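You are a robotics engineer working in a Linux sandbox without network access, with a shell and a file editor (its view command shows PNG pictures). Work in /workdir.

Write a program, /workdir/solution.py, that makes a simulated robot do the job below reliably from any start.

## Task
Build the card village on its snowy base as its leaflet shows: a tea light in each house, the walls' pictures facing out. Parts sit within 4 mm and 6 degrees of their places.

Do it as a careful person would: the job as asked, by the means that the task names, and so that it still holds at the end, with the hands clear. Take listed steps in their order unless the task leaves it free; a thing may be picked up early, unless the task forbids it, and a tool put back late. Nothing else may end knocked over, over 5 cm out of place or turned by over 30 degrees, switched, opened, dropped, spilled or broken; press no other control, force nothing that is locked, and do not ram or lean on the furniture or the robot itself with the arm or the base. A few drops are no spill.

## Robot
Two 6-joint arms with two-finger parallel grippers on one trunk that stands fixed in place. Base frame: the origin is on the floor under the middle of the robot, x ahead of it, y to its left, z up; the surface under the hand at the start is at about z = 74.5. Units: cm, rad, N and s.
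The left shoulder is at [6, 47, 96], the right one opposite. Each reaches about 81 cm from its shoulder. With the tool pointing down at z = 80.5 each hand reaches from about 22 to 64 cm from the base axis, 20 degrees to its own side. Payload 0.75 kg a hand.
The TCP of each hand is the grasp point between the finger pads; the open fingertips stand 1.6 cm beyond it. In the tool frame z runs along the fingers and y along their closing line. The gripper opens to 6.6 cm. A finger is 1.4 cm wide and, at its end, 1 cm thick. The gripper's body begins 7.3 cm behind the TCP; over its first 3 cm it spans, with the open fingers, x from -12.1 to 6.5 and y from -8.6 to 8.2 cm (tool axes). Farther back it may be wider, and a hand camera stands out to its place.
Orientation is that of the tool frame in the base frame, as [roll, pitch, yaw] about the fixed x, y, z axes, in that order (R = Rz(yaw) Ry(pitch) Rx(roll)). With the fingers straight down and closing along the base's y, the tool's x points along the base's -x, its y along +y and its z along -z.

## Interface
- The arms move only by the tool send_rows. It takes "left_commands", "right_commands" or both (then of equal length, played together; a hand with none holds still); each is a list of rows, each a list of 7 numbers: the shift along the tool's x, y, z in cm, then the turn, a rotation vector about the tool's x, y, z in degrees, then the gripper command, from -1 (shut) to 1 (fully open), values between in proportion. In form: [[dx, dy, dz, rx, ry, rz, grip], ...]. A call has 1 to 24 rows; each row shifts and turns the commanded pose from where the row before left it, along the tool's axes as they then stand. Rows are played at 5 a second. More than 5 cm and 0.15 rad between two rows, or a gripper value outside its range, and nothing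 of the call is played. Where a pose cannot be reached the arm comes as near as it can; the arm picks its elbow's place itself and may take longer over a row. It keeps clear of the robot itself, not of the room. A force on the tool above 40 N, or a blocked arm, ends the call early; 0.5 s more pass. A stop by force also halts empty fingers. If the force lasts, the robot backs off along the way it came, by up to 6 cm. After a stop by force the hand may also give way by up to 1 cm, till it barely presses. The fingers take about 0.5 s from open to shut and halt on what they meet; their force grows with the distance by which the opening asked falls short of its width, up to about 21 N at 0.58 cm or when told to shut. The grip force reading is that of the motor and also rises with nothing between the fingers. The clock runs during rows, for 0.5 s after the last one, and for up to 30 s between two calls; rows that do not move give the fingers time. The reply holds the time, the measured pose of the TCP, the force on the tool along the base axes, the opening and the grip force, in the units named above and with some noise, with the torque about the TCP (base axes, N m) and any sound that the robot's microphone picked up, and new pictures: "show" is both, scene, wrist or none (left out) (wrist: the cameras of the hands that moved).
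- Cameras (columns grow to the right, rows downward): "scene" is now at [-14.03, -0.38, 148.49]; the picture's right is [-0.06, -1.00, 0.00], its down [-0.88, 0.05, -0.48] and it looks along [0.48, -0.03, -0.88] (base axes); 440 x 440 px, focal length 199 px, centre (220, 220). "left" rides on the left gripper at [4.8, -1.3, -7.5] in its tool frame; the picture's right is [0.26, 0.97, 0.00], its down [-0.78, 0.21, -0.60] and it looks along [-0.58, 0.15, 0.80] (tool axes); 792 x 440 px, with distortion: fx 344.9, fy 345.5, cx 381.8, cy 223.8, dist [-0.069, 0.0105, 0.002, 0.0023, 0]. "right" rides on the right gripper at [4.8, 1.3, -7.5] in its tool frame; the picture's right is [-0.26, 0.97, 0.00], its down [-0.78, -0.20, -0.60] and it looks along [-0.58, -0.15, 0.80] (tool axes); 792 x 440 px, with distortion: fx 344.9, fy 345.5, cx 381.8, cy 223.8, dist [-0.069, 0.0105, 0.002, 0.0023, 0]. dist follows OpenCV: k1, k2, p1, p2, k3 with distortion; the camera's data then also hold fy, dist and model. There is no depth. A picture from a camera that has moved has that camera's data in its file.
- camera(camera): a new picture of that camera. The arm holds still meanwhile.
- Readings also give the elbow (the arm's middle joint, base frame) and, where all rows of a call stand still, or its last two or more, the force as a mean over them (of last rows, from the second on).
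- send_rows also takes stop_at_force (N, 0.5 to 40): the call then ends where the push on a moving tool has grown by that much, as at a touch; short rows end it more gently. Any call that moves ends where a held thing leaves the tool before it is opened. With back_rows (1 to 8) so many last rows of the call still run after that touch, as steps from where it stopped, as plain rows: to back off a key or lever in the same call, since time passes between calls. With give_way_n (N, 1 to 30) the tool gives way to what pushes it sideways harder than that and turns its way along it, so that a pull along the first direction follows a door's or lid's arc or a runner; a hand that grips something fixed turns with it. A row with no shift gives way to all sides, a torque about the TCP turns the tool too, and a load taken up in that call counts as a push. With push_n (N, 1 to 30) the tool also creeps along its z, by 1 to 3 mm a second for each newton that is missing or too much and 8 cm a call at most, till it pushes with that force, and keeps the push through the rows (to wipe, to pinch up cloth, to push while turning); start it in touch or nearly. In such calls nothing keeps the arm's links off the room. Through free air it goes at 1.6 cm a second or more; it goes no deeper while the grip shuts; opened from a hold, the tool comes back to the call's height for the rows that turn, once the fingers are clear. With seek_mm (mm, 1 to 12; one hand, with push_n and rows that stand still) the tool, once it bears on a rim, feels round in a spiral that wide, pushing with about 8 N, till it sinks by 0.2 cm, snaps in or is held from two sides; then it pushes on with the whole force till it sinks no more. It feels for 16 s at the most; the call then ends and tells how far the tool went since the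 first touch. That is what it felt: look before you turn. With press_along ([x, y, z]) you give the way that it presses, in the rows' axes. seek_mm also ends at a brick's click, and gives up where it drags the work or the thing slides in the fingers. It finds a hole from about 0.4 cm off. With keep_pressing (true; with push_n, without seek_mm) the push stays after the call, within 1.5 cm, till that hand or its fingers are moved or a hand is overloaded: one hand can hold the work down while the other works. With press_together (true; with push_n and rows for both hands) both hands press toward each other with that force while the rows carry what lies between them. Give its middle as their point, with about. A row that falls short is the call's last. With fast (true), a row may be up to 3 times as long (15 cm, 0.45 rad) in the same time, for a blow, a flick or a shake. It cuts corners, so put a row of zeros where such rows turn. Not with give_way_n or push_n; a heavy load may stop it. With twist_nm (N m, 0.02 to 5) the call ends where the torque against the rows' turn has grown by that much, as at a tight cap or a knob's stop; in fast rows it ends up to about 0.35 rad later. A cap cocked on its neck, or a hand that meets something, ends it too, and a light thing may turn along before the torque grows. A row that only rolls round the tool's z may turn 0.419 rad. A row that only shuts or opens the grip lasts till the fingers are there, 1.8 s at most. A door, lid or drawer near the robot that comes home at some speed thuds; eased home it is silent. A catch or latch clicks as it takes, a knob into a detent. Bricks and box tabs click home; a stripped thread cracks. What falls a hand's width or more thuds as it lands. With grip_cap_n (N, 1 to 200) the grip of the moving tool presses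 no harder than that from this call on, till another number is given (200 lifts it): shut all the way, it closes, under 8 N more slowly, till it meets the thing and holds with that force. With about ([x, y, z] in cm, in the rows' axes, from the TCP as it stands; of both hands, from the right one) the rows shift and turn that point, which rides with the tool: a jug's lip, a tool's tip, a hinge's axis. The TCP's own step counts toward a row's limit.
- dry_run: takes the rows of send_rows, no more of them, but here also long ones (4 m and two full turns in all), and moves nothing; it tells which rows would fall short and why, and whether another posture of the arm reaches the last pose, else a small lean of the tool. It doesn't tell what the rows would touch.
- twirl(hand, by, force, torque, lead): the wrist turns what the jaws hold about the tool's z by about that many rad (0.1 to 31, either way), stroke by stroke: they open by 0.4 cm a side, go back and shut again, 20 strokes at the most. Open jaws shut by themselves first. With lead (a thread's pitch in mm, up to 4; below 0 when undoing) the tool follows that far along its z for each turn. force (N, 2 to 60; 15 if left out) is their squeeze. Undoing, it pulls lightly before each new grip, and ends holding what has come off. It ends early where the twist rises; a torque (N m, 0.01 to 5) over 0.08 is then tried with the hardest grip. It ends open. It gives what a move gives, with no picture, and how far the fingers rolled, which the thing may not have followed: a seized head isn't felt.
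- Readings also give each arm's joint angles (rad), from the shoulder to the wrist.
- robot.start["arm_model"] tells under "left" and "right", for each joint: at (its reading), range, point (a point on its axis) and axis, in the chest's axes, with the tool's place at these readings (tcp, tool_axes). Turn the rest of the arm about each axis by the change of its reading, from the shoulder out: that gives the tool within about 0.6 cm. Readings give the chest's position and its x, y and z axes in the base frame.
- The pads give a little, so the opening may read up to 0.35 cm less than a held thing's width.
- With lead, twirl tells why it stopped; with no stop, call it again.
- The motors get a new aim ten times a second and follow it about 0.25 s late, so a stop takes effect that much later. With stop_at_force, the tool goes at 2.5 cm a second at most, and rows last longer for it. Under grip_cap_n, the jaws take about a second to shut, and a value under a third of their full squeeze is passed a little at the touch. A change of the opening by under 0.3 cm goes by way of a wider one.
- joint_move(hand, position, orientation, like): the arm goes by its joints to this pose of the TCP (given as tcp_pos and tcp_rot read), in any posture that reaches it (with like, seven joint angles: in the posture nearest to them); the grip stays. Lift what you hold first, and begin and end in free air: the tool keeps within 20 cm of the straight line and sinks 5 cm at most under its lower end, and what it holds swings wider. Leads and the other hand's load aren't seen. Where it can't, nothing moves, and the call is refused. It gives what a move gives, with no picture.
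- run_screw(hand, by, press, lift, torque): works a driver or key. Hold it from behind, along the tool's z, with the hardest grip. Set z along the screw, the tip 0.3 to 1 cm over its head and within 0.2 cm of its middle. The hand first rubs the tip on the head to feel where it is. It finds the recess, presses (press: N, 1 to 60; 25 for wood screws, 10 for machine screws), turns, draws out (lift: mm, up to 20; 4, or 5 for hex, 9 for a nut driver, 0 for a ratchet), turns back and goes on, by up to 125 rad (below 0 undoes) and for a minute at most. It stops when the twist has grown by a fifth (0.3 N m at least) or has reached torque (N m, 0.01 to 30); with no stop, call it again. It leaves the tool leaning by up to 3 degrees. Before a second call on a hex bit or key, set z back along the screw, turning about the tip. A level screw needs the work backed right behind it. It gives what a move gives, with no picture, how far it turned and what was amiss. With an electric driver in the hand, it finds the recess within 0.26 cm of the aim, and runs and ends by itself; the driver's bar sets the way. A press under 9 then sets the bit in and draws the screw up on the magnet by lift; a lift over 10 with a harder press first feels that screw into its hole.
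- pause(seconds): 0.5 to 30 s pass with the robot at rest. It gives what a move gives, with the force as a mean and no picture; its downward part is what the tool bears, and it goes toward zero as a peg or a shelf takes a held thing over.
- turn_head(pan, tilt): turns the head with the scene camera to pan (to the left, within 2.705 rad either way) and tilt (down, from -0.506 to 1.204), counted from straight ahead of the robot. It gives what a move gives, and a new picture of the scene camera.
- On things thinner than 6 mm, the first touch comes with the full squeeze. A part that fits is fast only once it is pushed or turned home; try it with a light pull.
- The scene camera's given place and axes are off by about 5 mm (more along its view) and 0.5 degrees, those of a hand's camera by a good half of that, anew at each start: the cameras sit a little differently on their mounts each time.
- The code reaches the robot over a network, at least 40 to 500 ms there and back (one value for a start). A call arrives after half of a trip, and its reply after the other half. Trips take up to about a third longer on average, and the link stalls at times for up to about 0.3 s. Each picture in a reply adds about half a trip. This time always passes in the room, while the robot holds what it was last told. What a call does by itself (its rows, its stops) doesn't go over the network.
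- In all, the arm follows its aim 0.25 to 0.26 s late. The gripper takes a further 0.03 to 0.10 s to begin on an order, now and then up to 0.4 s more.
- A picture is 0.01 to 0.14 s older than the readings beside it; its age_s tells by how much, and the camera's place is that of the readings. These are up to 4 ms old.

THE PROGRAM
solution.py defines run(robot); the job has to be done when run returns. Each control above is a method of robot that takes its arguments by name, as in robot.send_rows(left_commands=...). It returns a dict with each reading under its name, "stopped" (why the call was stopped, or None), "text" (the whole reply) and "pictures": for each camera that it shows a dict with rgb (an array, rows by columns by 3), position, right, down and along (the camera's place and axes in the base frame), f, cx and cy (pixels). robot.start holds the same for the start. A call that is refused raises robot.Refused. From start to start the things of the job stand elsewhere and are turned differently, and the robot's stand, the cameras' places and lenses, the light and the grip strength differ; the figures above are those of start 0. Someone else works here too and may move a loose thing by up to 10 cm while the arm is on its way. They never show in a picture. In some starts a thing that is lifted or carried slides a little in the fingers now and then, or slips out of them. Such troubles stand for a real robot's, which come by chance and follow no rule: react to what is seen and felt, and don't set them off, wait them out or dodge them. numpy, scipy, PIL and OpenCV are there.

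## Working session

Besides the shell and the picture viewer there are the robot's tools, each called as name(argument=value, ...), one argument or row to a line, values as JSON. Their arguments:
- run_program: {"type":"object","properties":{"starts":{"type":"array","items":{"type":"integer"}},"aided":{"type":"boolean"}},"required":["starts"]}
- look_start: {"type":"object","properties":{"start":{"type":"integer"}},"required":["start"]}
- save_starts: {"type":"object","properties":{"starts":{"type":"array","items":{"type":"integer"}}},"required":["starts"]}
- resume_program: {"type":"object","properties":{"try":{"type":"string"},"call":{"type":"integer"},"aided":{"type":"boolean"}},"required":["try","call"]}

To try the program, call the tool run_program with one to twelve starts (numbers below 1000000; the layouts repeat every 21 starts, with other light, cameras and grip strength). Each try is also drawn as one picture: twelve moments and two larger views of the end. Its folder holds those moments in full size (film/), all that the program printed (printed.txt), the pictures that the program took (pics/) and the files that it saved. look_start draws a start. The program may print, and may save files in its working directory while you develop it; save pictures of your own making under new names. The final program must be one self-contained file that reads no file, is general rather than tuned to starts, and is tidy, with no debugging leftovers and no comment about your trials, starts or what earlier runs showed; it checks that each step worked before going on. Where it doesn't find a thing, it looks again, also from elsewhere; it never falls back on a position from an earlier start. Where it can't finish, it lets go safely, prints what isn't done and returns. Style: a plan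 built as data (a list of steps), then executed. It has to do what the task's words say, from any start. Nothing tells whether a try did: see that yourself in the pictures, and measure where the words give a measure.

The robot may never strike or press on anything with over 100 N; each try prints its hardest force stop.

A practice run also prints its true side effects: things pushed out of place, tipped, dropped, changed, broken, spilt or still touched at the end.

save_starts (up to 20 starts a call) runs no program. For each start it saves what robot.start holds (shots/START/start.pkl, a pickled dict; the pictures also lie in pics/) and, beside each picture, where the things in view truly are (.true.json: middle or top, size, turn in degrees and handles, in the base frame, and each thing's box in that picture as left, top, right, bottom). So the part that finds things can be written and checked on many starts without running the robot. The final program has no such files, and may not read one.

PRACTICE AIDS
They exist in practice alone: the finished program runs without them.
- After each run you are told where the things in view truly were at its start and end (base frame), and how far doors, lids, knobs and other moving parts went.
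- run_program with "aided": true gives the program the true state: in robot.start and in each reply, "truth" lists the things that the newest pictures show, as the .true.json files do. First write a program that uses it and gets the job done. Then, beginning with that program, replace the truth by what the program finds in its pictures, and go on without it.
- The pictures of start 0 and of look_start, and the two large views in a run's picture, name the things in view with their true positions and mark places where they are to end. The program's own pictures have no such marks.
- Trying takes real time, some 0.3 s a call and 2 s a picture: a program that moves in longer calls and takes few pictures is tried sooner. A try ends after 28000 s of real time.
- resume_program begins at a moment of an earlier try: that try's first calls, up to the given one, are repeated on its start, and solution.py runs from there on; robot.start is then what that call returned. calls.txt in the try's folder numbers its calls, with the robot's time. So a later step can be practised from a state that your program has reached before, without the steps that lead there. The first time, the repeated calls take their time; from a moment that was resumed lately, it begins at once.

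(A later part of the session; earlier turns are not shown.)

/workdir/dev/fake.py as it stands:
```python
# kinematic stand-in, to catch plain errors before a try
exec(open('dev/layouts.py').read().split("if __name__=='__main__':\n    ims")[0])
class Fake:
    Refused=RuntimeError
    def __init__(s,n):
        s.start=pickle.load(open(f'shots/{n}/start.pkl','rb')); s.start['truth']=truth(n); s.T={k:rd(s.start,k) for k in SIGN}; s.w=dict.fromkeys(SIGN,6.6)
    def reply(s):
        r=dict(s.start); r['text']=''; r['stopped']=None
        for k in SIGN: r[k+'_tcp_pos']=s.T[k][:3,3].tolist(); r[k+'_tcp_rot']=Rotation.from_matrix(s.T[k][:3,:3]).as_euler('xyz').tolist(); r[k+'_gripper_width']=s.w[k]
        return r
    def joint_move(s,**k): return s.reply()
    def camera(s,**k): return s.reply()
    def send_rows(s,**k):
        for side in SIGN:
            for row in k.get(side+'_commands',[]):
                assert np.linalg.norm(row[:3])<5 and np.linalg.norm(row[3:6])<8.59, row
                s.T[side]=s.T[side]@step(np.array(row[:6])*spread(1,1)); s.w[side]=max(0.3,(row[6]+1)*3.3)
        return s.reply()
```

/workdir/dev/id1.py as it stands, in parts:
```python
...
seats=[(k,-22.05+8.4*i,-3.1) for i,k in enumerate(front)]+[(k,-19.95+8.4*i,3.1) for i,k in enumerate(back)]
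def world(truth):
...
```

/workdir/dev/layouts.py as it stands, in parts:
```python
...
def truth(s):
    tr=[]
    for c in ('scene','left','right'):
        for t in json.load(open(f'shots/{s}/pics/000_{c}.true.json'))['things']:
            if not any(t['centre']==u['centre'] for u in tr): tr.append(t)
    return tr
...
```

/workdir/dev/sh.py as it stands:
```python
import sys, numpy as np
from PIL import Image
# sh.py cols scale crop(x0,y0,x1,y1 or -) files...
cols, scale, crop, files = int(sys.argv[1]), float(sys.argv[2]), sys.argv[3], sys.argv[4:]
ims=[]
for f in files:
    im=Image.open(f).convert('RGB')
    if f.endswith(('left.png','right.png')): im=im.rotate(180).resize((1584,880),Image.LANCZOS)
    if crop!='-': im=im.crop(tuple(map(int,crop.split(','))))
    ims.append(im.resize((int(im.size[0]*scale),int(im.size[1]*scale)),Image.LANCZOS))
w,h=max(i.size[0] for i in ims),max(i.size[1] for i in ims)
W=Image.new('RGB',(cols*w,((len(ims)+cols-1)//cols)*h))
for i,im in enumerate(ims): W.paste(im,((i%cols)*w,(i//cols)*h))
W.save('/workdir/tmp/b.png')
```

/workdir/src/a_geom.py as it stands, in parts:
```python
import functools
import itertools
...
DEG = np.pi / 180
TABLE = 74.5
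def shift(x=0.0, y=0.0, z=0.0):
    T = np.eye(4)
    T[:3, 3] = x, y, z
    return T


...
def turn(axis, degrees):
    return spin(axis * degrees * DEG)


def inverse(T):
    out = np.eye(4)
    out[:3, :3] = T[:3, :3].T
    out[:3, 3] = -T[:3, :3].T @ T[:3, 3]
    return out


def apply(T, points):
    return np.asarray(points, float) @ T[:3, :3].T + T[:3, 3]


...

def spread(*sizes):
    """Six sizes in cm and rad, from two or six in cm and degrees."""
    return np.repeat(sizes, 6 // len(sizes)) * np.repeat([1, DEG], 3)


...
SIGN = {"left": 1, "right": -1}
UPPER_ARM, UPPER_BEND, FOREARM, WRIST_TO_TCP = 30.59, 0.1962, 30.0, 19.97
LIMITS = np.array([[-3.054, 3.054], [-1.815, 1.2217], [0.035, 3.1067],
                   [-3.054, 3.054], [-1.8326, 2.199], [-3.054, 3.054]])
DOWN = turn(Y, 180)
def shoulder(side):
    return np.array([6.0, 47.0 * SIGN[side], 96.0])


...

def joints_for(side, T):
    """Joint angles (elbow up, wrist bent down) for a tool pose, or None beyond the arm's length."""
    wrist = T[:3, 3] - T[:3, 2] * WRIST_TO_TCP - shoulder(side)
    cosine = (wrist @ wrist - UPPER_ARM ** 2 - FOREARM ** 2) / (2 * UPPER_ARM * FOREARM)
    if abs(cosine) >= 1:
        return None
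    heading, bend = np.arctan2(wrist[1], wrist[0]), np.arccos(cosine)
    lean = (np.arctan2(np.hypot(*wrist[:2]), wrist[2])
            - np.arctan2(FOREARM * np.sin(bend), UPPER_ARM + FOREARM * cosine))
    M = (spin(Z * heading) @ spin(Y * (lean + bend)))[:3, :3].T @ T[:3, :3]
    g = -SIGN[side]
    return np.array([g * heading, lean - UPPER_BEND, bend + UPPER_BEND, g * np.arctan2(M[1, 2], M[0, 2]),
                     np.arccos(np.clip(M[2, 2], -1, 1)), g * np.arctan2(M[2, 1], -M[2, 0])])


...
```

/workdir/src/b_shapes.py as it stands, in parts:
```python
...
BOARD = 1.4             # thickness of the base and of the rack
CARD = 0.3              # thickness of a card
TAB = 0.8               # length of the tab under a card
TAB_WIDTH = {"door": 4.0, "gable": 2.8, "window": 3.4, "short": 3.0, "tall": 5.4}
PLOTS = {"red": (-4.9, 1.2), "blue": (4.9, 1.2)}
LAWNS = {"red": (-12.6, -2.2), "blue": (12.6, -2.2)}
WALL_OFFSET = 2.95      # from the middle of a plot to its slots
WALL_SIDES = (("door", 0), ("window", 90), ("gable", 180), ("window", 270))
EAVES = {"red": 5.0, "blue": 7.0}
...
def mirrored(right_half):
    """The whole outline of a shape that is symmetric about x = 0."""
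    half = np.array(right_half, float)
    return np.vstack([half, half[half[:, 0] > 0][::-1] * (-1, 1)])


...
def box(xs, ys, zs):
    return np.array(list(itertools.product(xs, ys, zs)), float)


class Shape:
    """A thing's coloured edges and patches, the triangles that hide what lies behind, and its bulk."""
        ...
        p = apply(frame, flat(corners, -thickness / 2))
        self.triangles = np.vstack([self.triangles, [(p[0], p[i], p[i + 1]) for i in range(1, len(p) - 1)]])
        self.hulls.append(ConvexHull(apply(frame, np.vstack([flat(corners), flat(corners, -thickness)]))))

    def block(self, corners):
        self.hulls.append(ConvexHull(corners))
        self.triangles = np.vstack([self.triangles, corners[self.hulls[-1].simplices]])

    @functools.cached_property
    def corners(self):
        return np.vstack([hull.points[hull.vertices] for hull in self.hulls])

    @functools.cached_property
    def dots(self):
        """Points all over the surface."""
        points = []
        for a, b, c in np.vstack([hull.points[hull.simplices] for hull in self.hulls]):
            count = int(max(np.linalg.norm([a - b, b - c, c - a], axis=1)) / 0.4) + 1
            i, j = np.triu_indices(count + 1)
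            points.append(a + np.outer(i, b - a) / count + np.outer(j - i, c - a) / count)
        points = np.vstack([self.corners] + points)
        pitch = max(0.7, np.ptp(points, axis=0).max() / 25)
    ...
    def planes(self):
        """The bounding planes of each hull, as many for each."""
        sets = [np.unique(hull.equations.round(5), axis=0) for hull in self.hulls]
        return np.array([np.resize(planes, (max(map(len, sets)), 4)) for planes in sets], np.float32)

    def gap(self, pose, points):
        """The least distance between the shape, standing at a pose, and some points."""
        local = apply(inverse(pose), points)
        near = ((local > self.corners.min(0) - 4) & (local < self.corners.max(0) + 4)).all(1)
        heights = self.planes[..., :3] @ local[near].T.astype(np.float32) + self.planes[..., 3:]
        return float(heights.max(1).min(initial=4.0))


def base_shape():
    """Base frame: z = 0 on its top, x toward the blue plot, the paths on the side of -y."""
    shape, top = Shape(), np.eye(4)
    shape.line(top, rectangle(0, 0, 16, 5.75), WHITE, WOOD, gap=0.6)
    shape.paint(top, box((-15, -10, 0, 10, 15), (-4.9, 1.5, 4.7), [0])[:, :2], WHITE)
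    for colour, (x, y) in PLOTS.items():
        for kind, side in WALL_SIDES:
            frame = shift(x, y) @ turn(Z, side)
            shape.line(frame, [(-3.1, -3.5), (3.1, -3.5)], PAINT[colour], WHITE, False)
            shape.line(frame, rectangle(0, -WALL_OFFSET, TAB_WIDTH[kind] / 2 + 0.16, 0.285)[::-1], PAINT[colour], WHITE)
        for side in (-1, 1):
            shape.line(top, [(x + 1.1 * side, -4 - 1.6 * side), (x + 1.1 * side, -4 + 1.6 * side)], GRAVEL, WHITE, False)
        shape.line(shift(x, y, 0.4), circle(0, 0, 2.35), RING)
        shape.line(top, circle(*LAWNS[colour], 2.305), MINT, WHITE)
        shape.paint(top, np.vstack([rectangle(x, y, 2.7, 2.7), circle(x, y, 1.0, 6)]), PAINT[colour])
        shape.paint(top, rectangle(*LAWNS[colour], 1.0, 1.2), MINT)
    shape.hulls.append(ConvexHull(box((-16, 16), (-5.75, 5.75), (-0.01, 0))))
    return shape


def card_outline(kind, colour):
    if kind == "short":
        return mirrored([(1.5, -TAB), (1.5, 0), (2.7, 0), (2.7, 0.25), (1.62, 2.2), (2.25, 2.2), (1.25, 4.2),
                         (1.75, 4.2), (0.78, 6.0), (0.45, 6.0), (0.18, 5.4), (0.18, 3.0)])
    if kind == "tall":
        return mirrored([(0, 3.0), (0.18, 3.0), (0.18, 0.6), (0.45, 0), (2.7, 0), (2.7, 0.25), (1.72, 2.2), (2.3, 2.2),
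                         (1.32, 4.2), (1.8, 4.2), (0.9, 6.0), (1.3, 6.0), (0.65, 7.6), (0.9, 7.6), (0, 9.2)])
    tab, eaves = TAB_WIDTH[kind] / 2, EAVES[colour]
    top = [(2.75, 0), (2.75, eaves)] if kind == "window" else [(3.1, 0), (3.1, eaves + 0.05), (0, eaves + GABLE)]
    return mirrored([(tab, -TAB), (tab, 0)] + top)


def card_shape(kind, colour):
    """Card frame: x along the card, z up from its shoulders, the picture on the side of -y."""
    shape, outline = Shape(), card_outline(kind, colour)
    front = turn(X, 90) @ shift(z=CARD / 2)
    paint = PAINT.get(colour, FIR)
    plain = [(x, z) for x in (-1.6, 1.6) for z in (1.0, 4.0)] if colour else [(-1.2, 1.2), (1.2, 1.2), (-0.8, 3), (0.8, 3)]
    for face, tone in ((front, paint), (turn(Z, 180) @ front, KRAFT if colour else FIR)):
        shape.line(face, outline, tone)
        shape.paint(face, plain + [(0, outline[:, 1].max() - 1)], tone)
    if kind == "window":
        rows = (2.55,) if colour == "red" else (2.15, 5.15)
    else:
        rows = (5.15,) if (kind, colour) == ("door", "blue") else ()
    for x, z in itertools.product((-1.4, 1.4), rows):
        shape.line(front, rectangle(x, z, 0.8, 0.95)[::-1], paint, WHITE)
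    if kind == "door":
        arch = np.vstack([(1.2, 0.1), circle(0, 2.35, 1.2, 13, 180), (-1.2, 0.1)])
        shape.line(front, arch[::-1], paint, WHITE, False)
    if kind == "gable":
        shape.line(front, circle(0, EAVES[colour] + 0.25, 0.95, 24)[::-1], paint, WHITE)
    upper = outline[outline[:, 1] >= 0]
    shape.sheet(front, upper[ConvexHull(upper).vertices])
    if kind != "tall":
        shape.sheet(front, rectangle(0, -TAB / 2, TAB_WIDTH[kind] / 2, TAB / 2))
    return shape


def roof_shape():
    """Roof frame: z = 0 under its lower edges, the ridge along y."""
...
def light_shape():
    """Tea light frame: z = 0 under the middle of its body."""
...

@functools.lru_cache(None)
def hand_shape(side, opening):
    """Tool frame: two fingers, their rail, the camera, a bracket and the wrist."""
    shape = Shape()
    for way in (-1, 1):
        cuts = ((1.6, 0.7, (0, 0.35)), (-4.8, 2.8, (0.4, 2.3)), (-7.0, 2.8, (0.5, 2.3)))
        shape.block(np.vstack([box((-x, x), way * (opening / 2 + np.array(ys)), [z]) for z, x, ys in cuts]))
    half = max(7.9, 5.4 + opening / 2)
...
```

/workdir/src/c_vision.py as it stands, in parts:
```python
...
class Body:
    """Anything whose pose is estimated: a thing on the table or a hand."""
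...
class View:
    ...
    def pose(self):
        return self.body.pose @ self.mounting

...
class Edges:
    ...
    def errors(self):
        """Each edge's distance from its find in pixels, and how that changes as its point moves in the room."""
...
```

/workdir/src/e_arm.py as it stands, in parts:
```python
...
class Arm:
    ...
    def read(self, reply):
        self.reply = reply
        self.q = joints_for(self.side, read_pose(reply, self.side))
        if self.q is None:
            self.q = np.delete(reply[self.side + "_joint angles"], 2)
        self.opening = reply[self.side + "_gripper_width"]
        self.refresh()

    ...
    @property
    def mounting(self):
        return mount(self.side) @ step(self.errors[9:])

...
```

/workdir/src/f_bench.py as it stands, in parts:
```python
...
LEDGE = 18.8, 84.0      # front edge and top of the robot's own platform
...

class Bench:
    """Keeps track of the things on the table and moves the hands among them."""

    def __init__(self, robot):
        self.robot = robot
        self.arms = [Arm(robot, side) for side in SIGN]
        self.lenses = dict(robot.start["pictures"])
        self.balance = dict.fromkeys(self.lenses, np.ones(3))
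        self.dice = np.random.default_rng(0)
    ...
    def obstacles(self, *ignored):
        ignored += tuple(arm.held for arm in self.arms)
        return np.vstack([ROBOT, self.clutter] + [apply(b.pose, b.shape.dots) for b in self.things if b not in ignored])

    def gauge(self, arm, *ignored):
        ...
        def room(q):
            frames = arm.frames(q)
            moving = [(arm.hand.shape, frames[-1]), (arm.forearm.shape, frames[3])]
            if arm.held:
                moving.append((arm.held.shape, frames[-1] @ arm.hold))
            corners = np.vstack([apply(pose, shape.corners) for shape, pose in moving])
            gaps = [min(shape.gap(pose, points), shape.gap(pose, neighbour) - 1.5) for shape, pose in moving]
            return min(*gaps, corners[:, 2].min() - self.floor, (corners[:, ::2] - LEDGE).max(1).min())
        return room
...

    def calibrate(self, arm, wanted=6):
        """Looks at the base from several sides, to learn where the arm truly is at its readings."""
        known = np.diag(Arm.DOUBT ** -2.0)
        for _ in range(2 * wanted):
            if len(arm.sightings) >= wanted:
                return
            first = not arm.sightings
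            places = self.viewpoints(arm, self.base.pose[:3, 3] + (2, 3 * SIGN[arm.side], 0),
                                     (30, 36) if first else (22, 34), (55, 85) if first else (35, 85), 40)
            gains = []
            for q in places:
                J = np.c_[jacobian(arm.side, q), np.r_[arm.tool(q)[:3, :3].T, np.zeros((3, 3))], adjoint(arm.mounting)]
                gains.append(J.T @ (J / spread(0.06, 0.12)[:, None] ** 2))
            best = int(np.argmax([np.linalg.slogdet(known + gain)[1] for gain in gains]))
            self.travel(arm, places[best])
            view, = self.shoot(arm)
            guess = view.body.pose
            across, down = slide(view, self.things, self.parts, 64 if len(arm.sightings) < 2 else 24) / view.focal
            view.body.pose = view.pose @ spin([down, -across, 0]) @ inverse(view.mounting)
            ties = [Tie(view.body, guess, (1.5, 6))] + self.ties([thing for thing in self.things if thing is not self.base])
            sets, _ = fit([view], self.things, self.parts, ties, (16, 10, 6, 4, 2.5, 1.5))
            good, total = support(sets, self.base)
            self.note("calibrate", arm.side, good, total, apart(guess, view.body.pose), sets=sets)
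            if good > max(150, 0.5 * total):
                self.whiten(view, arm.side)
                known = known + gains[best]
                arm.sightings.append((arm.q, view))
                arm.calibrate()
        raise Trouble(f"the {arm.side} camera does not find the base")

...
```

```bash
cd /workdir && cat > dev/plan1.py <<'EOF'
# reach study for picks with tight margins
exec(open('dev/layouts.py').read().split("if __name__=='__main__':\n    ims")[0])
LEAF=[17.5,18,17,17,14,16,21,15,16,11,20,12,15,11,12,12,19,18,19,14]
def posture(side,T,bend):
    q=joints_for(side,T)
    if q is None or q[2]<UPPER_BEND+bend or q[4]<0.2 or (q<LIMITS[:,0]+0.03).any() or (q>LIMITS[:,1]-0.03).any(): return None
    return q
def spots(kind,colour):
    e=EAVES.get(colour,0)
    return {'door':[(0,e+1.5),(1.5,e+0.6)],'gable':[(0,e+1.5),(1.5,e+0.6)],'window':[(0,e-0.5),(1.7,e-0.6)],'short':[(0,4.6)],'tall':[(0,7.9)]}[kind]
bend=float(sys.argv[1]); lean=float(sys.argv[2])
for s in range(20):
    tr=truth(s); base,rack,cards=world(tr)
    leaf=apply(rack.pose,[(u,LEAF[s]+h*0.35,h-1.4) for u in range(-26,22) for h in range(0,26)])
    left=list(range(12)); out=[]
    for grp in ([6,3,10,8],[0,5,2,9],[1,4],[7,11]):
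      for i in grp:
        k=seats[i][0]; c=cards[i]
        pts=np.vstack([leaf]+[apply(cards[j].pose,cards[j].shape.dots) for j in left if j!=i])
        best=(-9,'----')
        for at in range(0,85,5):
            for side,g in SIGN.items():
                for flip in (0,180):
                    for px,h in spots(*k):
                      for back in (0,0.6,1.2):
                        T=c.pose@shift(-g*px,0,h)@turn(Y,-g*at)@turn(X,lean)@turn(Z,flip)@DOWN@shift(z=-back)
                        if posture(side,T,bend) is None: continue
                        gap=hand_shape(side,1.6).gap(T,pts)
                        sc=min(gap,1.0)-at/1000-back/20
                        if sc>best[0]: best=(sc,f'{side[0]}{at}/{back}'+(f'({gap:.1f})' if gap<0.9 else ''))
        out.append(f'{best[1]:13}' if i in (8,9,7,10,2,6) else ''); left.remove(i)
    print(f'{s:2}',''.join(out))
EOF
python dev/plan1.py 0.3 0 > tmp/p1.txt & python dev/plan1.py 0.2 2 > tmp/p2.txt; wait; echo "bluedoor bluegable redgable bluewinF bluewinB tallL"; cat tmp/p1.txt; echo; cat tmp/p2.txt
```

```text
bluedoor bluegable redgable bluewinF bluewinB tallL
 0 l0/0         r0/0         l50/0        l10/0        r15/0        l20/0        
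 1 l0/0         r20/0        l30/0        l0/0         r45/0        l15/0        
 2 l35/0        r0/0         r20/0        r0/0         r0/0         r55/1.2      
 3 ----         r0/0         r30/0        r10/0        r0/0         ----         
 4 l0/0         r25/0        l45/1.2      l15/0        r50/1.2      l25/0        
 5 l15/0        r0/0         r40/0        r20/0        r15/0        l45/0        
 6 l0/0         r5/0         l35/0        l5/0         r25/0        l15/0        
 7 l0/0         r20/0        l25/0        l0/0         r50/0        l5/0         
 8 l0/0         r5/0         l35/0        l5/0         r30/0        l15/0        
 9 l0/0         r10/0        l35/0        l5/0         r30/0        l15/0        
10 l15/0        r0/0         r40/0        r20/0        r15/0        l45/0        
11 l0/0         r20/0        l20/0        l0/0         r45/0        l0/0         
12 l0/0         r0/0         l30/0        l0/0         r15/0        l10/0        
13 l40/0        r0/0         r45/0.6      r15/0        r15/0        ----         
14 l0/0         r20/0        l25/0        l0/0         r50/0        l5/0         
15 l0/0         r35/0        l20/0        l0/0         l50/0        l0/0         
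16 l0/0         r20/0        l30/0        l0/0         r45/0        l15/0        
17 l0/0         r35/0        l15/0        l0/0         l45/0        l0/0         
18 l0/0         r20/0        l20/0        l0/0         r45/0        l0/0         
19 l5/0         r0/0         ----         l15/0        r25/0        l30/0        

 0 l0/0         r0/0         l45/0        l5/0         r10/0        l15/0        
 1 l0/0         r15/0        l25/0        l0/0         r40/0        l5/0         
 2 l30/0        r0/0         r15/0        r0/0         r0/0         r55/0        
 3 ----         r0/0         r20/0        r10/0        r0/0         r60/1.2      
 4 l0/0         r15/0        l50/0        l10/0        r45/0        l20/0        
 5 l10/0        r0/0         r40/0        r15/0        r10/0        l40/0        
 6 l0/0         r0/0         l30/0        l0/0         r20/0        l10/0        
 7 l0/0         r15/0        l20/0        l0/0         r40/0        l0/0         
 8 l0/0         r0/0         l30/0        l0/0         r25/0        l10/0        
 9 l0/0         r5/0         l30/0        l0/0         r25/0        l10/0        
10 l10/0        r0/0         r40/0        r15/0        r10/0        l40/0        
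11 l0/0         r15/0        l15/0        l0/0         r40/0        l0/0         
12 l0/0         r0/0         l25/0        l0/0         r10/0        l5/0         
13 l30/0        r0/0         r40/0        r10/0        r10/0        ----         
14 l0/0         r15/0        l20/0        l0/0         r40/0        l0/0         
15 l0/0         r25/0        l15/0        l0/0         l45/0        l0/0         
16 l0/0         r15/0        l25/0        l0/0         r40/0        l5/0         
17 l0/0         r30/0        l10/0        l0/0         l40/0        l0/0         
18 l0/0         r15/0        l15/0        l0/0         r40/0        l0/0         
19 l0/0         r0/0         l50/1.2(0.8) l10/0        r20/0        l25/0        
```

```bash
cd /workdir && cat > dev/plan2.py <<'EOF'
# reach study for lights and roofs behind the rack
exec(open('dev/layouts.py').read().split("if __name__=='__main__':\n    ims")[0])
LEAF=[17.5,18,17,17,14,16,21,15,16,11,20,12,15,11,12,12,19,18,19,14]
def posture(side,T,bend=0.3):
    q=joints_for(side,T)
    if q is None or q[2]<UPPER_BEND+bend or q[4]<0.2 or (q<LIMITS[:,0]+0.03).any() or (q>LIMITS[:,1]-0.03).any(): return None
    return q
for s in range(20):
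    tr=truth(s); base,rack,cards=world(tr)
    leaf=apply(rack.pose,[(u,LEAF[s]+h*0.35,h-1.4) for u in range(-26,22) for h in range(0,26)])
    for t in tr:
        if t['name'] in ('battery tea light','snowy roof') and t['centre'][0]>55:
          for tow in (0,3.5):
            P=shift(*t['centre'][:2],TABLE)@turn(Z,t['yaw']); light='light' in t['name']
            keep=range(12) if light else (1,4,7,11)
            rk=apply(rack.pose,box(np.arange(-26.5,27),np.arange(-5.5,6),[0]))
            pts=np.vstack([apply(cards[j].pose,cards[j].shape.dots) for j in keep]+[rk])-(tow,0,0)
            if not light: pts=np.vstack([pts,leaf])
            res={}
            for mode in (('body','flame') if light else (0,15,30)):
              best=(-9,'')
              for head in (range(0,360,10) if light else [h+d for h in (0,90,180,270) for d in {-mode,mode}]):
                for at in range(-70,75,5):
                    sn=np.sin(at*DEG)
                    tip=(0.5*sn,0,0.55+0.7*abs(sn)) if mode=='body' else (0.3*sn,0,1.85+0.7*abs(sn)) if light else (0.3*sn,0,4.4+0.4*abs(sn))
                    T=P@turn(Z,head)@shift(*tip)@turn(Y,-at)@DOWN@shift(z=-1.6)
                    for side in SIGN:
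                        if posture(side,T) is None: continue
                        sh=hand_shape(side,5.2 if mode=='body' else 2.5 if light else 3.0)
                        gap=min(sh.gap(T,pts),apply(T,sh.corners)[:,2].min()-TABLE+0.6)
                        sc=min(gap,1.0)-abs(at)/1000
                        if sc>best[0]: best=(sc,f'{side[0]} head {head} tilt {at} gap {gap:.1f}')
              res[mode]=best[1]
            print(s,t['name'],t['centre'][:2],'v',apply(inverse(rack.pose),t['centre'])[:2].round(0),'tow',tow,res)
EOF
python dev/plan2.py
```

```text
0 battery tea light [64.0, 9.4] v [-13.  11.] tow 0 {'body': 'l head 320 tilt 30 gap -1.0', 'flame': 'l head 320 tilt 30 gap -0.5'}
0 battery tea light [64.0, 9.4] v [-13.  11.] tow 3.5 {'body': 'l head 100 tilt -35 gap 0.8', 'flame': 'l head 100 tilt -35 gap 1.3'}
1 battery tea light [65.8, -12.9] v [16. 11.] tow 0 {'body': 'r head 40 tilt -40 gap -1.0', 'flame': 'r head 40 tilt -35 gap -0.3'}
1 battery tea light [65.8, -12.9] v [16. 11.] tow 3.5 {'body': 'r head 40 tilt -35 gap 0.6', 'flame': 'r head 40 tilt -30 gap 0.7'}
2 snowy roof [67.3, -22.7] v [ 8. 11.] tow 0 {0: 'r head 0 tilt -20 gap 2.8', 15: 'r head 15 tilt -20 gap 2.5', 30: 'r head 210 tilt 20 gap 2.2'}
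2 snowy roof [67.3, -22.7] v [ 8. 11.] tow 3.5 {0: 'r head 0 tilt -20 gap 3.0', 15: 'r head 15 tilt -20 gap 3.7', 30: 'r head 60 tilt -20 gap 2.6'}
5 snowy roof [70.2, -22.1] v [15. 15.] tow 0 {0: 'r head 90 tilt 35 gap 1.2', 15: 'r head 105 tilt 30 gap 1.5', 30: 'r head 120 tilt 30 gap 1.1'}
5 snowy roof [70.2, -22.1] v [15. 15.] tow 3.5 {0: 'r head 90 tilt 35 gap 1.2', 15: 'r head 105 tilt 30 gap 1.5', 30: 'r head 120 tilt 30 gap 1.1'}
6 snowy roof [65.8, 14.2] v [-15.  13.] tow 0 {0: 'l head 90 tilt 30 gap 3.2', 15: 'l head 105 tilt 25 gap 2.0', 30: 'l head 120 tilt 25 gap 1.0'}
6 snowy roof [65.8, 14.2] v [-15.  13.] tow 3.5 {0: 'l head 90 tilt 30 gap 4.0', 15: 'l head 105 tilt 25 gap 3.2', 30: 'l head 120 tilt 25 gap 3.5'}
7 snowy roof [72.2, -21.2] v [26. 18.] tow 0 {0: 'r head 0 tilt 40 gap 1.5', 15: 'r head 15 tilt 35 gap 1.1', 30: 'r head 210 tilt -35 gap 2.0'}
7 snowy roof [72.2, -21.2] v [26. 18.] tow 3.5 {0: 'r head 0 tilt 40 gap 1.5', 15: 'r head 15 tilt 35 gap 1.1', 30: 'r head 210 tilt -35 gap 2.0'}
10 snowy roof [66.4, 11.4] v [-18.  11.] tow 0 {0: 'l head 90 tilt 45 gap 3.4', 15: 'l head 105 tilt 35 gap 3.9', 30: 'l head 120 tilt 30 gap 2.6'}
10 snowy roof [66.4, 11.4] v [-18.  11.] tow 3.5 {0: 'l head 90 tilt 45 gap 3.3', 15: 'l head 105 tilt 35 gap 4.0', 30: 'l head 120 tilt 30 gap 3.5'}
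11 battery tea light [64.0, -23.9] v [29. 10.] tow 0 {'body': 'r head 0 tilt 10 gap 1.1', 'flame': 'r head 0 tilt 10 gap 1.9'}
11 battery tea light [64.0, -23.9] v [29. 10.] tow 3.5 {'body': 'r head 0 tilt 10 gap 1.1', 'flame': 'r head 0 tilt 10 gap 2.5'}
12 battery tea light [69.9, -22.5] v [22. 19.] tow 0 {'body': 'r head 110 tilt -30 gap 1.2', 'flame': 'r head 280 tilt 25 gap 2.5'}
12 battery tea light [69.9, -22.5] v [22. 19.] tow 3.5 {'body': 'r head 100 tilt -30 gap 1.2', 'flame': 'r head 100 tilt -25 gap 1.7'}
16 snowy roof [66.9, 18.0] v [-15.  12.] tow 0 {0: 'l head 0 tilt -30 gap 0.3', 15: 'l head -15 tilt -25 gap 1.5', 30: 'l head 120 tilt 25 gap 2.7'}
16 snowy roof [66.9, 18.0] v [-15.  12.] tow 3.5 {0: 'l head 180 tilt 30 gap 1.7', 15: 'l head -15 tilt -25 gap 2.0', 30: 'l head 120 tilt 25 gap 3.4'}
17 snowy roof [66.1, -14.2] v [22. 11.] tow 0 {0: 'r head 0 tilt -25 gap 1.9', 15: 'r head 195 tilt 25 gap 1.0', 30: 'r head 30 tilt -30 gap 1.3'}
17 snowy roof [66.1, -14.2] v [22. 11.] tow 3.5 {0: 'r head 180 tilt 25 gap 1.1', 15: 'r head 195 tilt 25 gap 2.5', 30: 'r head 30 tilt -30 gap 1.3'}
18 snowy roof [65.6, -7.4] v [13. 12.] tow 0 {0: 'r head 270 tilt 40 gap 2.1', 15: 'r head 285 tilt 35 gap 2.6', 30: 'r head 300 tilt 35 gap 1.1'}
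18 snowy roof [65.6, -7.4] v [13. 12.] tow 3.5 {0: 'r head 90 tilt -40 gap 1.0', 15: 'r head 285 tilt 35 gap 3.1', 30: 'r head 300 tilt 35 gap 3.2'}
```

```bash
cd /workdir && python - <<'EOF'
import re
p='src/a_geom.py'; s=open(p).read()
old=s[s.index('def joints_for'):s.index('def mount')]
new='''def joints_for(side, T):
    """Joint angles (elbow up, wrist bent down) for one tool pose or many; NaN beyond the arm's length."""
    x, y, z = np.moveaxis(T[..., :3, 3] - T[..., :3, 2] * WRIST_TO_TCP - shoulder(side), -1, 0)
    cosine = (x * x + y * y + z * z - UPPER_ARM ** 2 - FOREARM ** 2) / (2 * UPPER_ARM * FOREARM)
    heading, bend = np.arctan2(y, x), np.arccos(np.where(abs(cosine) < 1, cosine, np.nan))
    lean = np.arctan2(np.hypot(x, y), z) - np.arctan2(FOREARM * np.sin(bend), UPPER_ARM + FOREARM * cosine)
    c, s, ch, sh = np.cos(lean + bend), np.sin(lean + bend), np.cos(heading), np.sin(heading)
    axes = np.array([[ch * c, sh * c, -s], [-sh, ch, 0 * c], [ch * s, sh * s, c]])
    M, g = np.einsum("ij...,...jk->ik...", axes, T[..., :3, :3]), -SIGN[side]
    return np.stack([g * heading, lean - UPPER_BEND, bend + UPPER_BEND, g * np.arctan2(M[1, 2], M[0, 2]),
                     np.arccos(np.clip(M[2, 2], -1, 1)), g * np.arctan2(M[2, 1], -M[2, 0])], -1)


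'''
s=s.replace(old,new).replace('import functools','import collections\nimport functools')
s=s.replace('''def spread(''','''def yaw(T):
    return np.arctan2(T[1, 0], T[0, 0]) / DEG


def spread(''')
open(p,'w').write(s)

p='src/b_shapes.py'; s=open(p).read()
s=s.replace('''    return mirrored([(tab, -TAB), (tab, 0)] + top)''','''    return mirrored([(tab - 0.3, -TAB), (tab, 0.35 - TAB), (tab, 0)] + top)''')
s=s.replace('''mirrored([(1.5, -TAB), (1.5, 0),''','''mirrored([(1.2, -TAB), (1.5, 0.35 - TAB), (1.5, 0),''')
s=s.replace('''WALL_OFFSET = 2.95 ''','''RACK_ROWS = {-3.1: (-22.05, "red window, short, blue window, red door, short, red window"),
             3.1: (-19.95, "blue door, tall, red gable, blue window, blue gable, tall")}
RACK_PITCH = 8.4
WALL_OFFSET = 2.95 ''')
s=s.replace('''def card_outline''','''def rack_shape():
    """Rack frame: z = 0 on its top, x along its rows, the cards' pictures on the side of -y."""
    shape = Shape()
    shape.block(box((-26.5, 26.5), (-5.5, 5.5), (-BOARD, 0)))
    return shape


def card_outline''')
s=s.replace('''    shape.hulls.append(ConvexHull(box((-16, 16), (-5.75, 5.75), (-0.01, 0))))''','''    shape.block(box((-16, 16), (-5.75, 5.75), (-BOARD, 0)))''')
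s=s.replace('''        local = apply(inverse(pose), points)
        near = ((local > self.corners.min(0) - 4) & (local < self.corners.max(0) + 4)).all(1)
        heights = self.planes[..., :3] @ local[near].T.astype(np.float32) + self.planes[..., 3:]
        return float(heights.max(1).min(initial=4.0))''','''        back = inverse(pose)
        local = (back[:3, :3] @ points.T + back[:3, 3:]).astype(np.float32)
        low, high = self.bounds
        local = local[:, ((local > low - 3) & (local < high + 3)).all(0)]
        return float((self.planes[..., :3] @ local + self.planes[..., 3:]).max(1).min(initial=3.0))''')
s=s.replace('''    @functools.cached_property
    def dots''','''    @functools.cached_property
    def bounds(self):
        return self.corners.min(0)[:, None], self.corners.max(0)[:, None]

    @functools.cached_property
    def dots''')
s=s.replace('''def card_shape(kind, colour):''','''def card_shape(kind, colour):''')
s=s.replace('''@functools.lru_cache(None)
def hand_shape''','''@functools.lru_cache(None)
def part_shape(kind, colour):
    return roof_shape() if kind == "roof" else light_shape() if kind == "light" else card_shape(kind, colour)


@functools.lru_cache(None)
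def hand_shape''')
open(p,'w').write(s)

p='src/e_arm.py'; s=open(p).read()
s=s.replace('''        if self.q is None:
            self.q =''','''        if np.isnan(self.q).any():
            self.q =''')
old=s[s.index('    def posture('):s.index('    def calibrate(')]
new='''    def postures(self, poses):
        """The readings that put the tool at poses, and how far (rad) each stays from the end of the arm's range."""
        q = joints_for(self.side, inverse(self.trim @ shift(*self.errors[6:9])) @ poses) - self.errors[:6]
        ends = 6 * (np.ptp(LIMITS, axis=1) / 2 - abs(q - LIMITS.mean(1))).min(-1)
        return q, np.nan_to_num(np.minimum.reduce([q[..., 2] - UPPER_BEND, q[..., 4], ends]))

    def posture(self, pose, spare=0.3):
        q, ease = self.postures(pose)
        return q if ease > spare else None

'''
s=s.replace(old,new)
open(p,'w').write(s)
EOF
cat > src/g_route.py <<'EOF'


# ---------------------------------------------------------------- grips, places and routes

Grip = collections.namedtuple("Grip", "pose width price")       # the tool in a part's frame
Visit = collections.namedtuple("Visit", "price place way")      # how a hand serves a place
Leg = collections.namedtuple("Leg", "arm grip pick put")
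SPARE = 1.5         # how much wider than a part the fingers open
BACK = 4.2          # how far a hand stands back before it takes a part


@functools.lru_cache(None)
def grips(kind, colour):
    """The ways to hold a part, with the tool tilted about the line that the fingers close along."""
    found, eaves = [], EAVES.get(colour, 0)
    for tilt in range(-70, 71, 5):
        sine, tool = np.sin(tilt * DEG), turn(Y, -tilt)
        if kind == "light":
            choices = [(shift(0.5 * sine, 0, 0.6 + 0.7 * abs(sine)) @ tool @ shift(z=1.6), 3.8, 0),
                       (shift(0.4 * sine, 0, 1.95 + 0.7 * abs(sine)) @ tool @ shift(z=1.6), 0.9, 1.2)]
        elif kind == "roof":
            choices = [(turn(Z, side) @ shift(0.4 * sine, 0, tips + 0.3 * abs(sine)) @ tool @ shift(z=1.6), 1.7, 0)
                       for side, tips in ((0, 4.45), (90, 4.2))]
        else:
            spots = {"window": [(0, eaves - 0.5), (1.5, eaves - 0.6)], "short": [(0, 4.6)], "tall": [(0, 7.9)]}
            choices = [(shift(-np.sign(tilt) * x, 0, z) @ tool @ shift(z=back) @ turn(Z, flip), CARD, 0.1 * x + 0.5 * back)
                       for x, z in spots.get(kind, [(0, eaves + 1.5), (1.5, eaves + 0.6)])
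                       for back in (0, 0.7) for flip in ((0, 180) if colour else (0,))]
        found += [Grip(pose @ DOWN, width, price + (tilt / 70) ** 2) for pose, width, price in choices]
    return found


class Part(Body):
    """A piece of the village. Unless a hand holds it, it stands at a place."""

    def __init__(self, kind, colour, place):
        super().__init__(f"{colour} {kind}" if colour else kind, place.pose, part_shape(kind, colour))
        self.kind, self.colour, self.place, self.done = kind, colour, place, False

    @property
    def turns(self):
        """The turns about its upright that leave it looking the same."""
        return range(0, 360, 15 if self.kind == "light" else 360 if self.colour else 180)


class Place:
    """Where a part can stand, on a board or on the table, and the ways there from above."""

    def __init__(self, board, offset, ways=None, slot=None):
        self.board, self.offset, self.slot = board, offset, slot
        self.ways = ways or [[shift(z=2.6), shift(z=TAB + 0.35)]]

    @property
    def pose(self):
        return self.board.pose @ self.offset if self.board else self.offset

    def turned(self, degrees):
        return Place(self.board, self.offset @ turn(Z, degrees), self.ways, self.slot)


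def on_table(pose):
    return Place(None, shift(*pose[:2, 3], TABLE) @ turn(Z, yaw(pose)))


def rack_places(rack):
    """What stands in the rack at first, and where."""
    for y, (first, names) in RACK_ROWS.items():
        for index, name in enumerate(names.split(", ")):
            colour, _, kind = name.rpartition(" ")
            yield kind, colour or None, Place(rack, shift(first + RACK_PITCH * index, y, -TAB * (kind == "tall")), slot=kind)


def village_place(base, kind, house, side=0):
    """Where the leaflet puts a part."""
    plot, lawn, eaves = shift(*PLOTS[house]), shift(*LAWNS[house]), EAVES[house]
    if kind == "light":
        return Place(base, plot, [[shift(z=2.6), shift(z=0.75)]])
    if kind == "roof":
        return Place(base, plot @ shift(z=eaves - 0.49), [[shift(z=4.5), shift(z=0.8)]])
    if kind == "short":
        return Place(base, lawn, slot=kind)
    if kind == "tall":
        return Place(base, lawn @ turn(Z, 90), [[shift(z=7.8), shift(z=6.3)]])
    # A window wall fits closely between the other two, so it goes in slantwise and is squared up inside.
    slantwise = [[shift(0, 1.3, eaves + 4.2) @ turn(Z, slant), shift(0, 1.3, 3) @ turn(Z, slant), shift(0, 1.3, 3),
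                  shift(z=3), shift(z=TAB + 0.35)] for slant in (-32, 32)]
    return Place(base, plot @ turn(Z, side) @ shift(y=-WALL_OFFSET), slantwise if kind == "window" else None, kind)


class Router:
    """Works out with which hand and grip a part gets from where it is to where it belongs."""

    def __init__(self, bench):
        self.bench = bench

    def visits(self, part, place, points, only=None):
        """The best visit to a place for each arm and grip that can make one."""
        choices, best = grips(part.kind, part.colour), {}
        poses = np.array([grip.pose for grip in choices])
        points = points[np.linalg.norm(points - place.pose[:3, 3] - 12 * Z, axis=1) < 30]
        for arm, spot, way in itertools.product(self.bench.arms, map(place.turned, part.turns), place.ways):
            tools = np.array([spot.pose @ poses, spot.pose @ poses @ shift(z=-BACK)] + [spot.pose @ stop @ poses for stop in way])
            q, ease = arm.postures(tools)
            ease, jump = ease.min(0), np.ptp(np.nan_to_num(q), axis=0).max(-1)
            for index in np.flatnonzero((ease > 0.26) & (jump < 1.6)):
                key, grip = (arm, index), choices[index]
                price = 4 * max(0.6 - ease[index], 0) ** 2
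                if (only is not None and key not in only) or (key in best and best[key].price <= price):
                    continue
                hand, gap = hand_shape(arm.side, grip.width + SPARE), 9
                for tool in tools[:-1, index]:
                    gap = min(gap, hand.gap(tool, points), headroom(apply(tool, hand.corners), TABLE - 0.6))
                    if gap < 0.35:
                        break
                else:
                    price += 1.5 * max(1.3 - gap, 0) ** 2
                    if key not in best or price < best[key].price:
                        best[key] = Visit(price, spot, way)
        return best

    def stations(self, part, points):
        """Free places where a part can be set down, to be taken up anew."""
        bench = self.bench
        if part.kind in ("light", "roof"):
            spots = [on_table(bench.base.pose @ shift(x, y) @ turn(Z, slant))
                     for x in (-22, -10, 0, 10, 22) for y in (-12, 0, 12) for slant in ((0, 45) if part.kind == "roof" else (0,))]
            return [spot for spot in spots if spot.pose[0, 3] > LEDGE[0] + 7 and part.shape.gap(spot.pose, points) > 0.9]
        slots = [place for _, _, place in rack_places(bench.rack)]
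        slots += [village_place(bench.base, kind, house, side) for house in PLOTS for kind, side in WALL_SIDES + (("short", 0),)]
        fitting = [Place(slot.board, slot.offset @ turn(Z, flip), slot=slot.slot) for slot in slots
                   for flip in ((0, 180) if part.colour else (0,))
                   if TAB_WIDTH[part.kind] <= TAB_WIDTH[slot.slot] < TAB_WIDTH[part.kind] + 1.3]
        others = bench.obstacles(part, bench.base, bench.rack)
        return [slot for slot in fitting if part.shape.gap(slot.pose, others) > 0.35]

    def route(self, part, goal, most):
        """The price and the legs of the cheapest route that has at most so many legs."""
        points, choices = self.bench.obstacles(part), grips(part.kind, part.colour)

        def leg(picks, puts):
            prices = {key: 1 + choices[key[1]].price + picks[key].price + puts[key].price for key in picks if key in puts}
            if not prices:
                return np.inf, []
            key = min(prices, key=prices.get)
            return prices[key], [Leg(key[0], choices[key[1]], picks[key], puts[key])]

        def join(*routes):
            return sum(price for price, _ in routes), [leg for _, legs in routes for leg in legs]

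        first, last = self.visits(part, part.place, points), self.visits(part, goal, points)
        routes = [leg(first, last)]
        if most > 1 and first and last:
            stops = [self.visits(part, station, points, {*first, *last}) for station in self.stations(part, points)]
            routes += [join(leg(first, stop), leg(stop, last)) for stop in stops]
        if most > 2 and first and last:
            stops = [self.visits(part, station, points) for station in self.stations(part, points)]
            starts, ends = [leg(first, stop) for stop in stops], [leg(stop, last) for stop in stops]
            routes += [join(starts[i], leg(stops[i], stops[j]), ends[j])
                       for i, j in itertools.permutations(range(len(stops)), 2) if starts[i][1] and ends[j][1]]
        return min(routes, key=lambda route: route[0])
EOF
python - <<'EOF'
p='/workdir/src/f_bench.py'; s=open(p).read()
s=s.replace('''class Bench:''','''def headroom(points, floor):
    """How far points stay from a floor and from the robot's platform."""
    return min(points[:, 2].min() - floor, (points[:, ::2] - LEDGE).max(1).min())


class Bench:''')
s=s.replace("return min(*gaps, corners[:, 2].min() - self.floor, (corners[:, ::2] - LEDGE).max(1).min())","return min(*gaps, headroom(corners, self.floor))")
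open(p,'w').write(s)
EOF
cat > dev/aid.py <<'EOF'

def from_truth(b, truth, leaf=17):
    t=[t for t in truth if t['name']=='village base'][0]
    b.base=Body('base',shift(*t['centre'][:2],TABLE+BOARD)@turn(Z,t['yaw']),base_shape()); b.base.level=TABLE+BOARD
    g={t['size'][2]:np.array(t['centre'][:2]) for t in truth if t['name']=='gable wall'}
    d={t['size'][2]:np.array(t['centre'][:2]) for t in truth if t['name']=='door wall'}
    v=g[11.0]-d[11.0]; R=shift(*g[9.0],TABLE+BOARD)@turn(Z,np.degrees(np.arctan2(v[1],v[0])))@shift(3.15,-3.1)
    b.rack=Body('rack',R,rack_shape()); b.rack.level=TABLE+BOARD; b.rack.doubt=b.base.doubt=0.15
    b.parts=[Part(*x) for x in rack_places(b.rack)]
    for t in truth:
        if t['name'] in('snowy roof','battery tea light'):
            b.parts.append(Part('roof' if 'roof' in t['name'] else 'light',None,on_table(shift(*t['centre'][:2])@turn(Z,t['yaw']))))
    b.clutter=apply(R,[(u,leaf+h*0.35,h-1.4) for u in range(-26,22) for h in range(0,26)]+[(u,v,4) for u in range(-50,-32) for v in range(-22,5)])
LEAF=[17.5,18,17,17,14,16,21,15,16,11,20,12,15,11,12,12,19,18,19,14,15]
EOF
cat > dev/plan3.py <<'EOF'
exec(open('dev/fake.py').read()); exec(open('dev/aid.py').read())
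STEPS=[[("light","red",0),("light","blue",0)],
 [(k,h,s) for h in PLOTS for k,s in WALL_SIDES if k!='window'],[(k,h,s) for h in PLOTS for k,s in WALL_SIDES if k=='window'],
 [("roof",h,0) for h in PLOTS],[("short",h,0) for h in PLOTS],[("tall",h,0) for h in PLOTS]]
tow=float(sys.argv[1])
def tl(g): return round(np.degrees(np.arccos(-g.pose[2,2])))
for s in map(int,sys.argv[2:]):
    F=Fake(s); b=Bench(F); from_truth(b,F.start['truth'],LEAF[s]); b.floor=TABLE; R=Router(b); t0=time.time(); out=[]
    b.rack.pose=shift(-tow)@b.rack.pose
    for p in b.parts: p.pose=p.place.pose
    for step_ in STEPS:
        todo=list(step_)
        while todo:
            for most in (1,2,3):
                opts=[(R.route(p,village_place(b.base,*it),most),it,p) for it in todo for p in b.parts if not p.done and p.kind==it[0] and p.colour in (None,it[1])]
                (price,legs),it,p=min(opts,key=lambda o:o[0][0])
                if price<most+1.2: break
            out.append(f"{it[1][0]}{it[0][:2]}:"+('FAIL' if not legs else '+'.join(l.arm.side[0]+str(tl(l.grip)) for l in legs)+f'({price:.1f})'))
            todo.remove(it); p.done=True; p.place=legs[-1].put.place if legs else village_place(b.base,*it); p.pose=p.place.pose
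    print(s,f'{time.time()-t0:.0f}s',' '.join(out),flush=True)
EOF
(timeout 560 python dev/plan3.py 0 0 2 4 6 8 10 > tmp/p1.txt 2>&1 &  timeout 560 python dev/plan3.py 0 1 3 5 7 9 11 > tmp/p2.txt 2>&1; wait); cat tmp/p1.txt tmp/p2.txt
```

```text
0 22s bli:r15(1.5) rli:FAIL bga:r10(1.0) rdo:r10(1.0) bdo:l15(1.1) rga:r45+r10(3.0) rwi:l0(2.1) rwi:FAIL bwi:r25+r0(3.3) bwi:r35+r0(3.4) rro:l0(1.0) bro:r0(1.0) rsh:l0(1.0) bsh:r5(1.0) bta:r0(1.5) rta:l25(2.0)
2 11s rli:r15(1.5) bli:r15(1.8) rdo:r0(1.0) bga:r0(1.0) rga:r25(1.5) bdo:l45(1.6) rwi:r0(2.1) bwi:r10+r0(3.2) bwi:r15+r0(3.2) rwi:FAIL rro:r20(1.2) bro:r25(1.3) rsh:r0(1.0) bsh:r35(1.3) rta:r0(1.5) bta:FAIL
4 15s bli:l15(1.5) rli:r15(1.5) bga:r40(1.4) bdo:l5(1.5) rdo:r30+r0(2.2) rga:l45+l20(3.8) rwi:r0(2.1) bwi:l25+l0(3.9) rwi:l40+r30+r0(5.2) bwi:FAIL rro:r0(1.0) bro:l0(1.0) bsh:l5(1.0) rsh:r10(1.0) rta:r15(1.7) bta:l25(2.1)
6 26s bli:r15(1.5) rli:l15(1.5) bdo:l5(1.0) rdo:r20(1.1) bga:r5(1.5) rga:l45+l0(2.5) rwi:l0(2.1) rwi:r15+l30+l0(6.0) bwi:r35+r0(3.5) bwi:r40+r0(3.5) bro:r0(1.0) rro:l35(1.3) rsh:l0(1.0) bsh:r5(1.0) bta:r0(1.5) rta:l20(1.8)
8 22s bli:l15(1.5) rli:r15(1.5) bga:r20(1.1) bdo:l0(1.2) rdo:r15(1.3) rga:l35(2.1) rwi:r0(2.1) bwi:l15+l0(3.2) rwi:l15+r35+r0(4.8) bwi:r45+l15+l0(5.2) rro:r0(1.0) bro:l5(1.0) rsh:r0(1.0) bsh:l5(1.0) rta:r0(1.5) bta:l20(1.8)
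10 19s rli:l15(1.5) bli:r25(1.6) rdo:r10(1.0) bga:r10(1.0) bdo:l30(1.2) rga:r45+r0(3.0) rwi:r0(2.1) rwi:l0(2.5) bwi:r25+r0(3.3) bwi:r30+r0(3.3) rro:r0(1.0) bro:l50+r30(2.8) rsh:r5(1.0) bsh:l35+r30(3.1) bta:r0(1.5) rta:l55(2.3)
1 21s rli:l15(1.5) bli:FAIL bdo:l5(1.0) rdo:l30(1.4) bga:r35+r5(2.3) rga:l45+l0(2.4) rwi:l0(2.1) bwi:l10+l0(3.3) rwi:r35+l35+l0(4.6) bwi:r50+r0(4.2) rro:l0(1.0) bro:r5(1.0) rsh:l0(1.0) bsh:r10(1.0) bta:r10(1.6) rta:l20(1.8)
3 14s rli:r15(1.5) bli:r25(1.6) bga:r0(1.0) rdo:r0(1.0) rga:r35+r0(2.3) bdo:FAIL rwi:r0(2.1) bwi:r15+r0(3.2) bwi:r20+r0(3.3) rwi:FAIL rro:r0(1.0) bro:r35(1.4) rsh:r0(1.0) bsh:r50(1.6) bta:r0(1.5) rta:FAIL
5 16s bli:l15(1.5) rli:r15(1.5) rdo:r10(1.0) bga:r10(1.0) rga:r45(2.0) bdo:l25+r0(2.2) rwi:r0(2.1) bwi:r25+r0(3.3) bwi:r30+r0(3.3) rwi:l30+r30+r0(4.8) bro:l15(1.1) rro:r40(1.4) rsh:r0(1.0) bsh:l15(1.0) rta:r0(1.5) bta:l45(2.5)
7 18s bli:r15(1.5) rli:l15(1.5) bdo:l5(1.0) rdo:l25(1.2) bga:r35+r0(2.3) rga:l35+l0(2.3) rwi:l0(2.1) bwi:l0(2.8) rwi:r35+l25+l0(4.6) bwi:r50+r0(4.2) rro:l0(1.0) bro:r40(1.6) rsh:l0(1.0) bsh:r10(1.0) bta:r10(1.6) rta:l15(1.6)
9 28s bli:r15(1.5) rli:l15(1.5) bdo:l10(1.0) rdo:r25(1.1) bga:r20+r5(2.1) rga:l45+l0(2.5) rwi:l0(2.1) rwi:r25+l25+l0(5.3) bwi:r45+r0(3.6) bwi:r45+r0(4.6) rro:l0(1.0) bro:r5(1.0) rsh:l0(1.0) bsh:r5(1.0) bta:r0(1.5) rta:l20(1.8)
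11 26s bli:r15(1.5) rli:l15(1.5) bdo:l5(1.0) rdo:l25(1.2) rga:l30+l0(2.2) bga:r35+r5(2.3) rwi:l0(2.1) rwi:r30+l25+l0(4.6) bwi:r50+r0(4.1) bwi:l25+r35+r0(4.8) rro:l0(1.0) bro:r0(1.0) rsh:l0(1.0) bsh:r10(1.0) rta:l10(1.6) bta:r10(1.6)
```

```bash
cd /workdir && git init -q . 2>/dev/null; python dev/sh.py 2 1.5 700,0,1300,620 runs/015_start0/pics/144_right.png runs/015_start0/pics/147_right.png; ls runs/007_start0/pics | head -50 | tr '\n' ' '; cat dev/m7.py
```

```text
000_left.json 000_left.png 000_right.json 000_right.png 000_scene.json 000_scene.png exec(open('dev/id5.py').read().split("if __name__")[0])
CAL=pickle.load(open('tmp/cal.pkl','rb'))
L=pickle.load(open('runs/004_start0/log.pkl','rb'))
def tool(r,side): p=CAL[0,side]; return shift(*p[6:9])@forward(side,joints_for(side,rd(r,side))+p[:6])
ims=[]
for n,i in ((11,7),(16,9),(21,11),(23,12),(27,13),(18,10)):
    r=L[i]['r']; pic=dict(L[6]['r']['pictures']['left']); pic['rgb']=np.array(Image.open('runs/004_start0/pics/%03d_left.png'%n).convert('RGB'))
    v=View(pic,Body('h',tool(r,'left')),mount('left')@step(CAL[0,'left'][9:]))
    T=tool(r,'right'); c=v.pixels(apply(T,[0,0,-9])).round().astype(int); k=2.2; half=120; x0,y0=c-half
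    M=np.array([[k,0,-k*x0+(k-1)/2],[0,k,-k*y0+(k-1)/2]],float)
    im=cv2.warpAffine((255*(v.rgb/255)**0.55).astype(np.uint8),M,(528,528),flags=cv2.INTER_CUBIC)
    for h in hand_shape('right',round(r['right_gripper_width'],1)).hulls:
        px=v.pixels(apply(T,h.points))@M[:,:2].T+M[:,2]
        cv2.polylines(im,[(cv2.convexHull(px.astype(np.float32))*16).astype(np.int32)],True,(0,255,0),1,cv2.LINE_AA,4)
    ims.append(im[::-1,::-1])
save(np.vstack([np.hstack(ims[:3]),np.hstack(ims[3:])]),'tmp/b.png')
```

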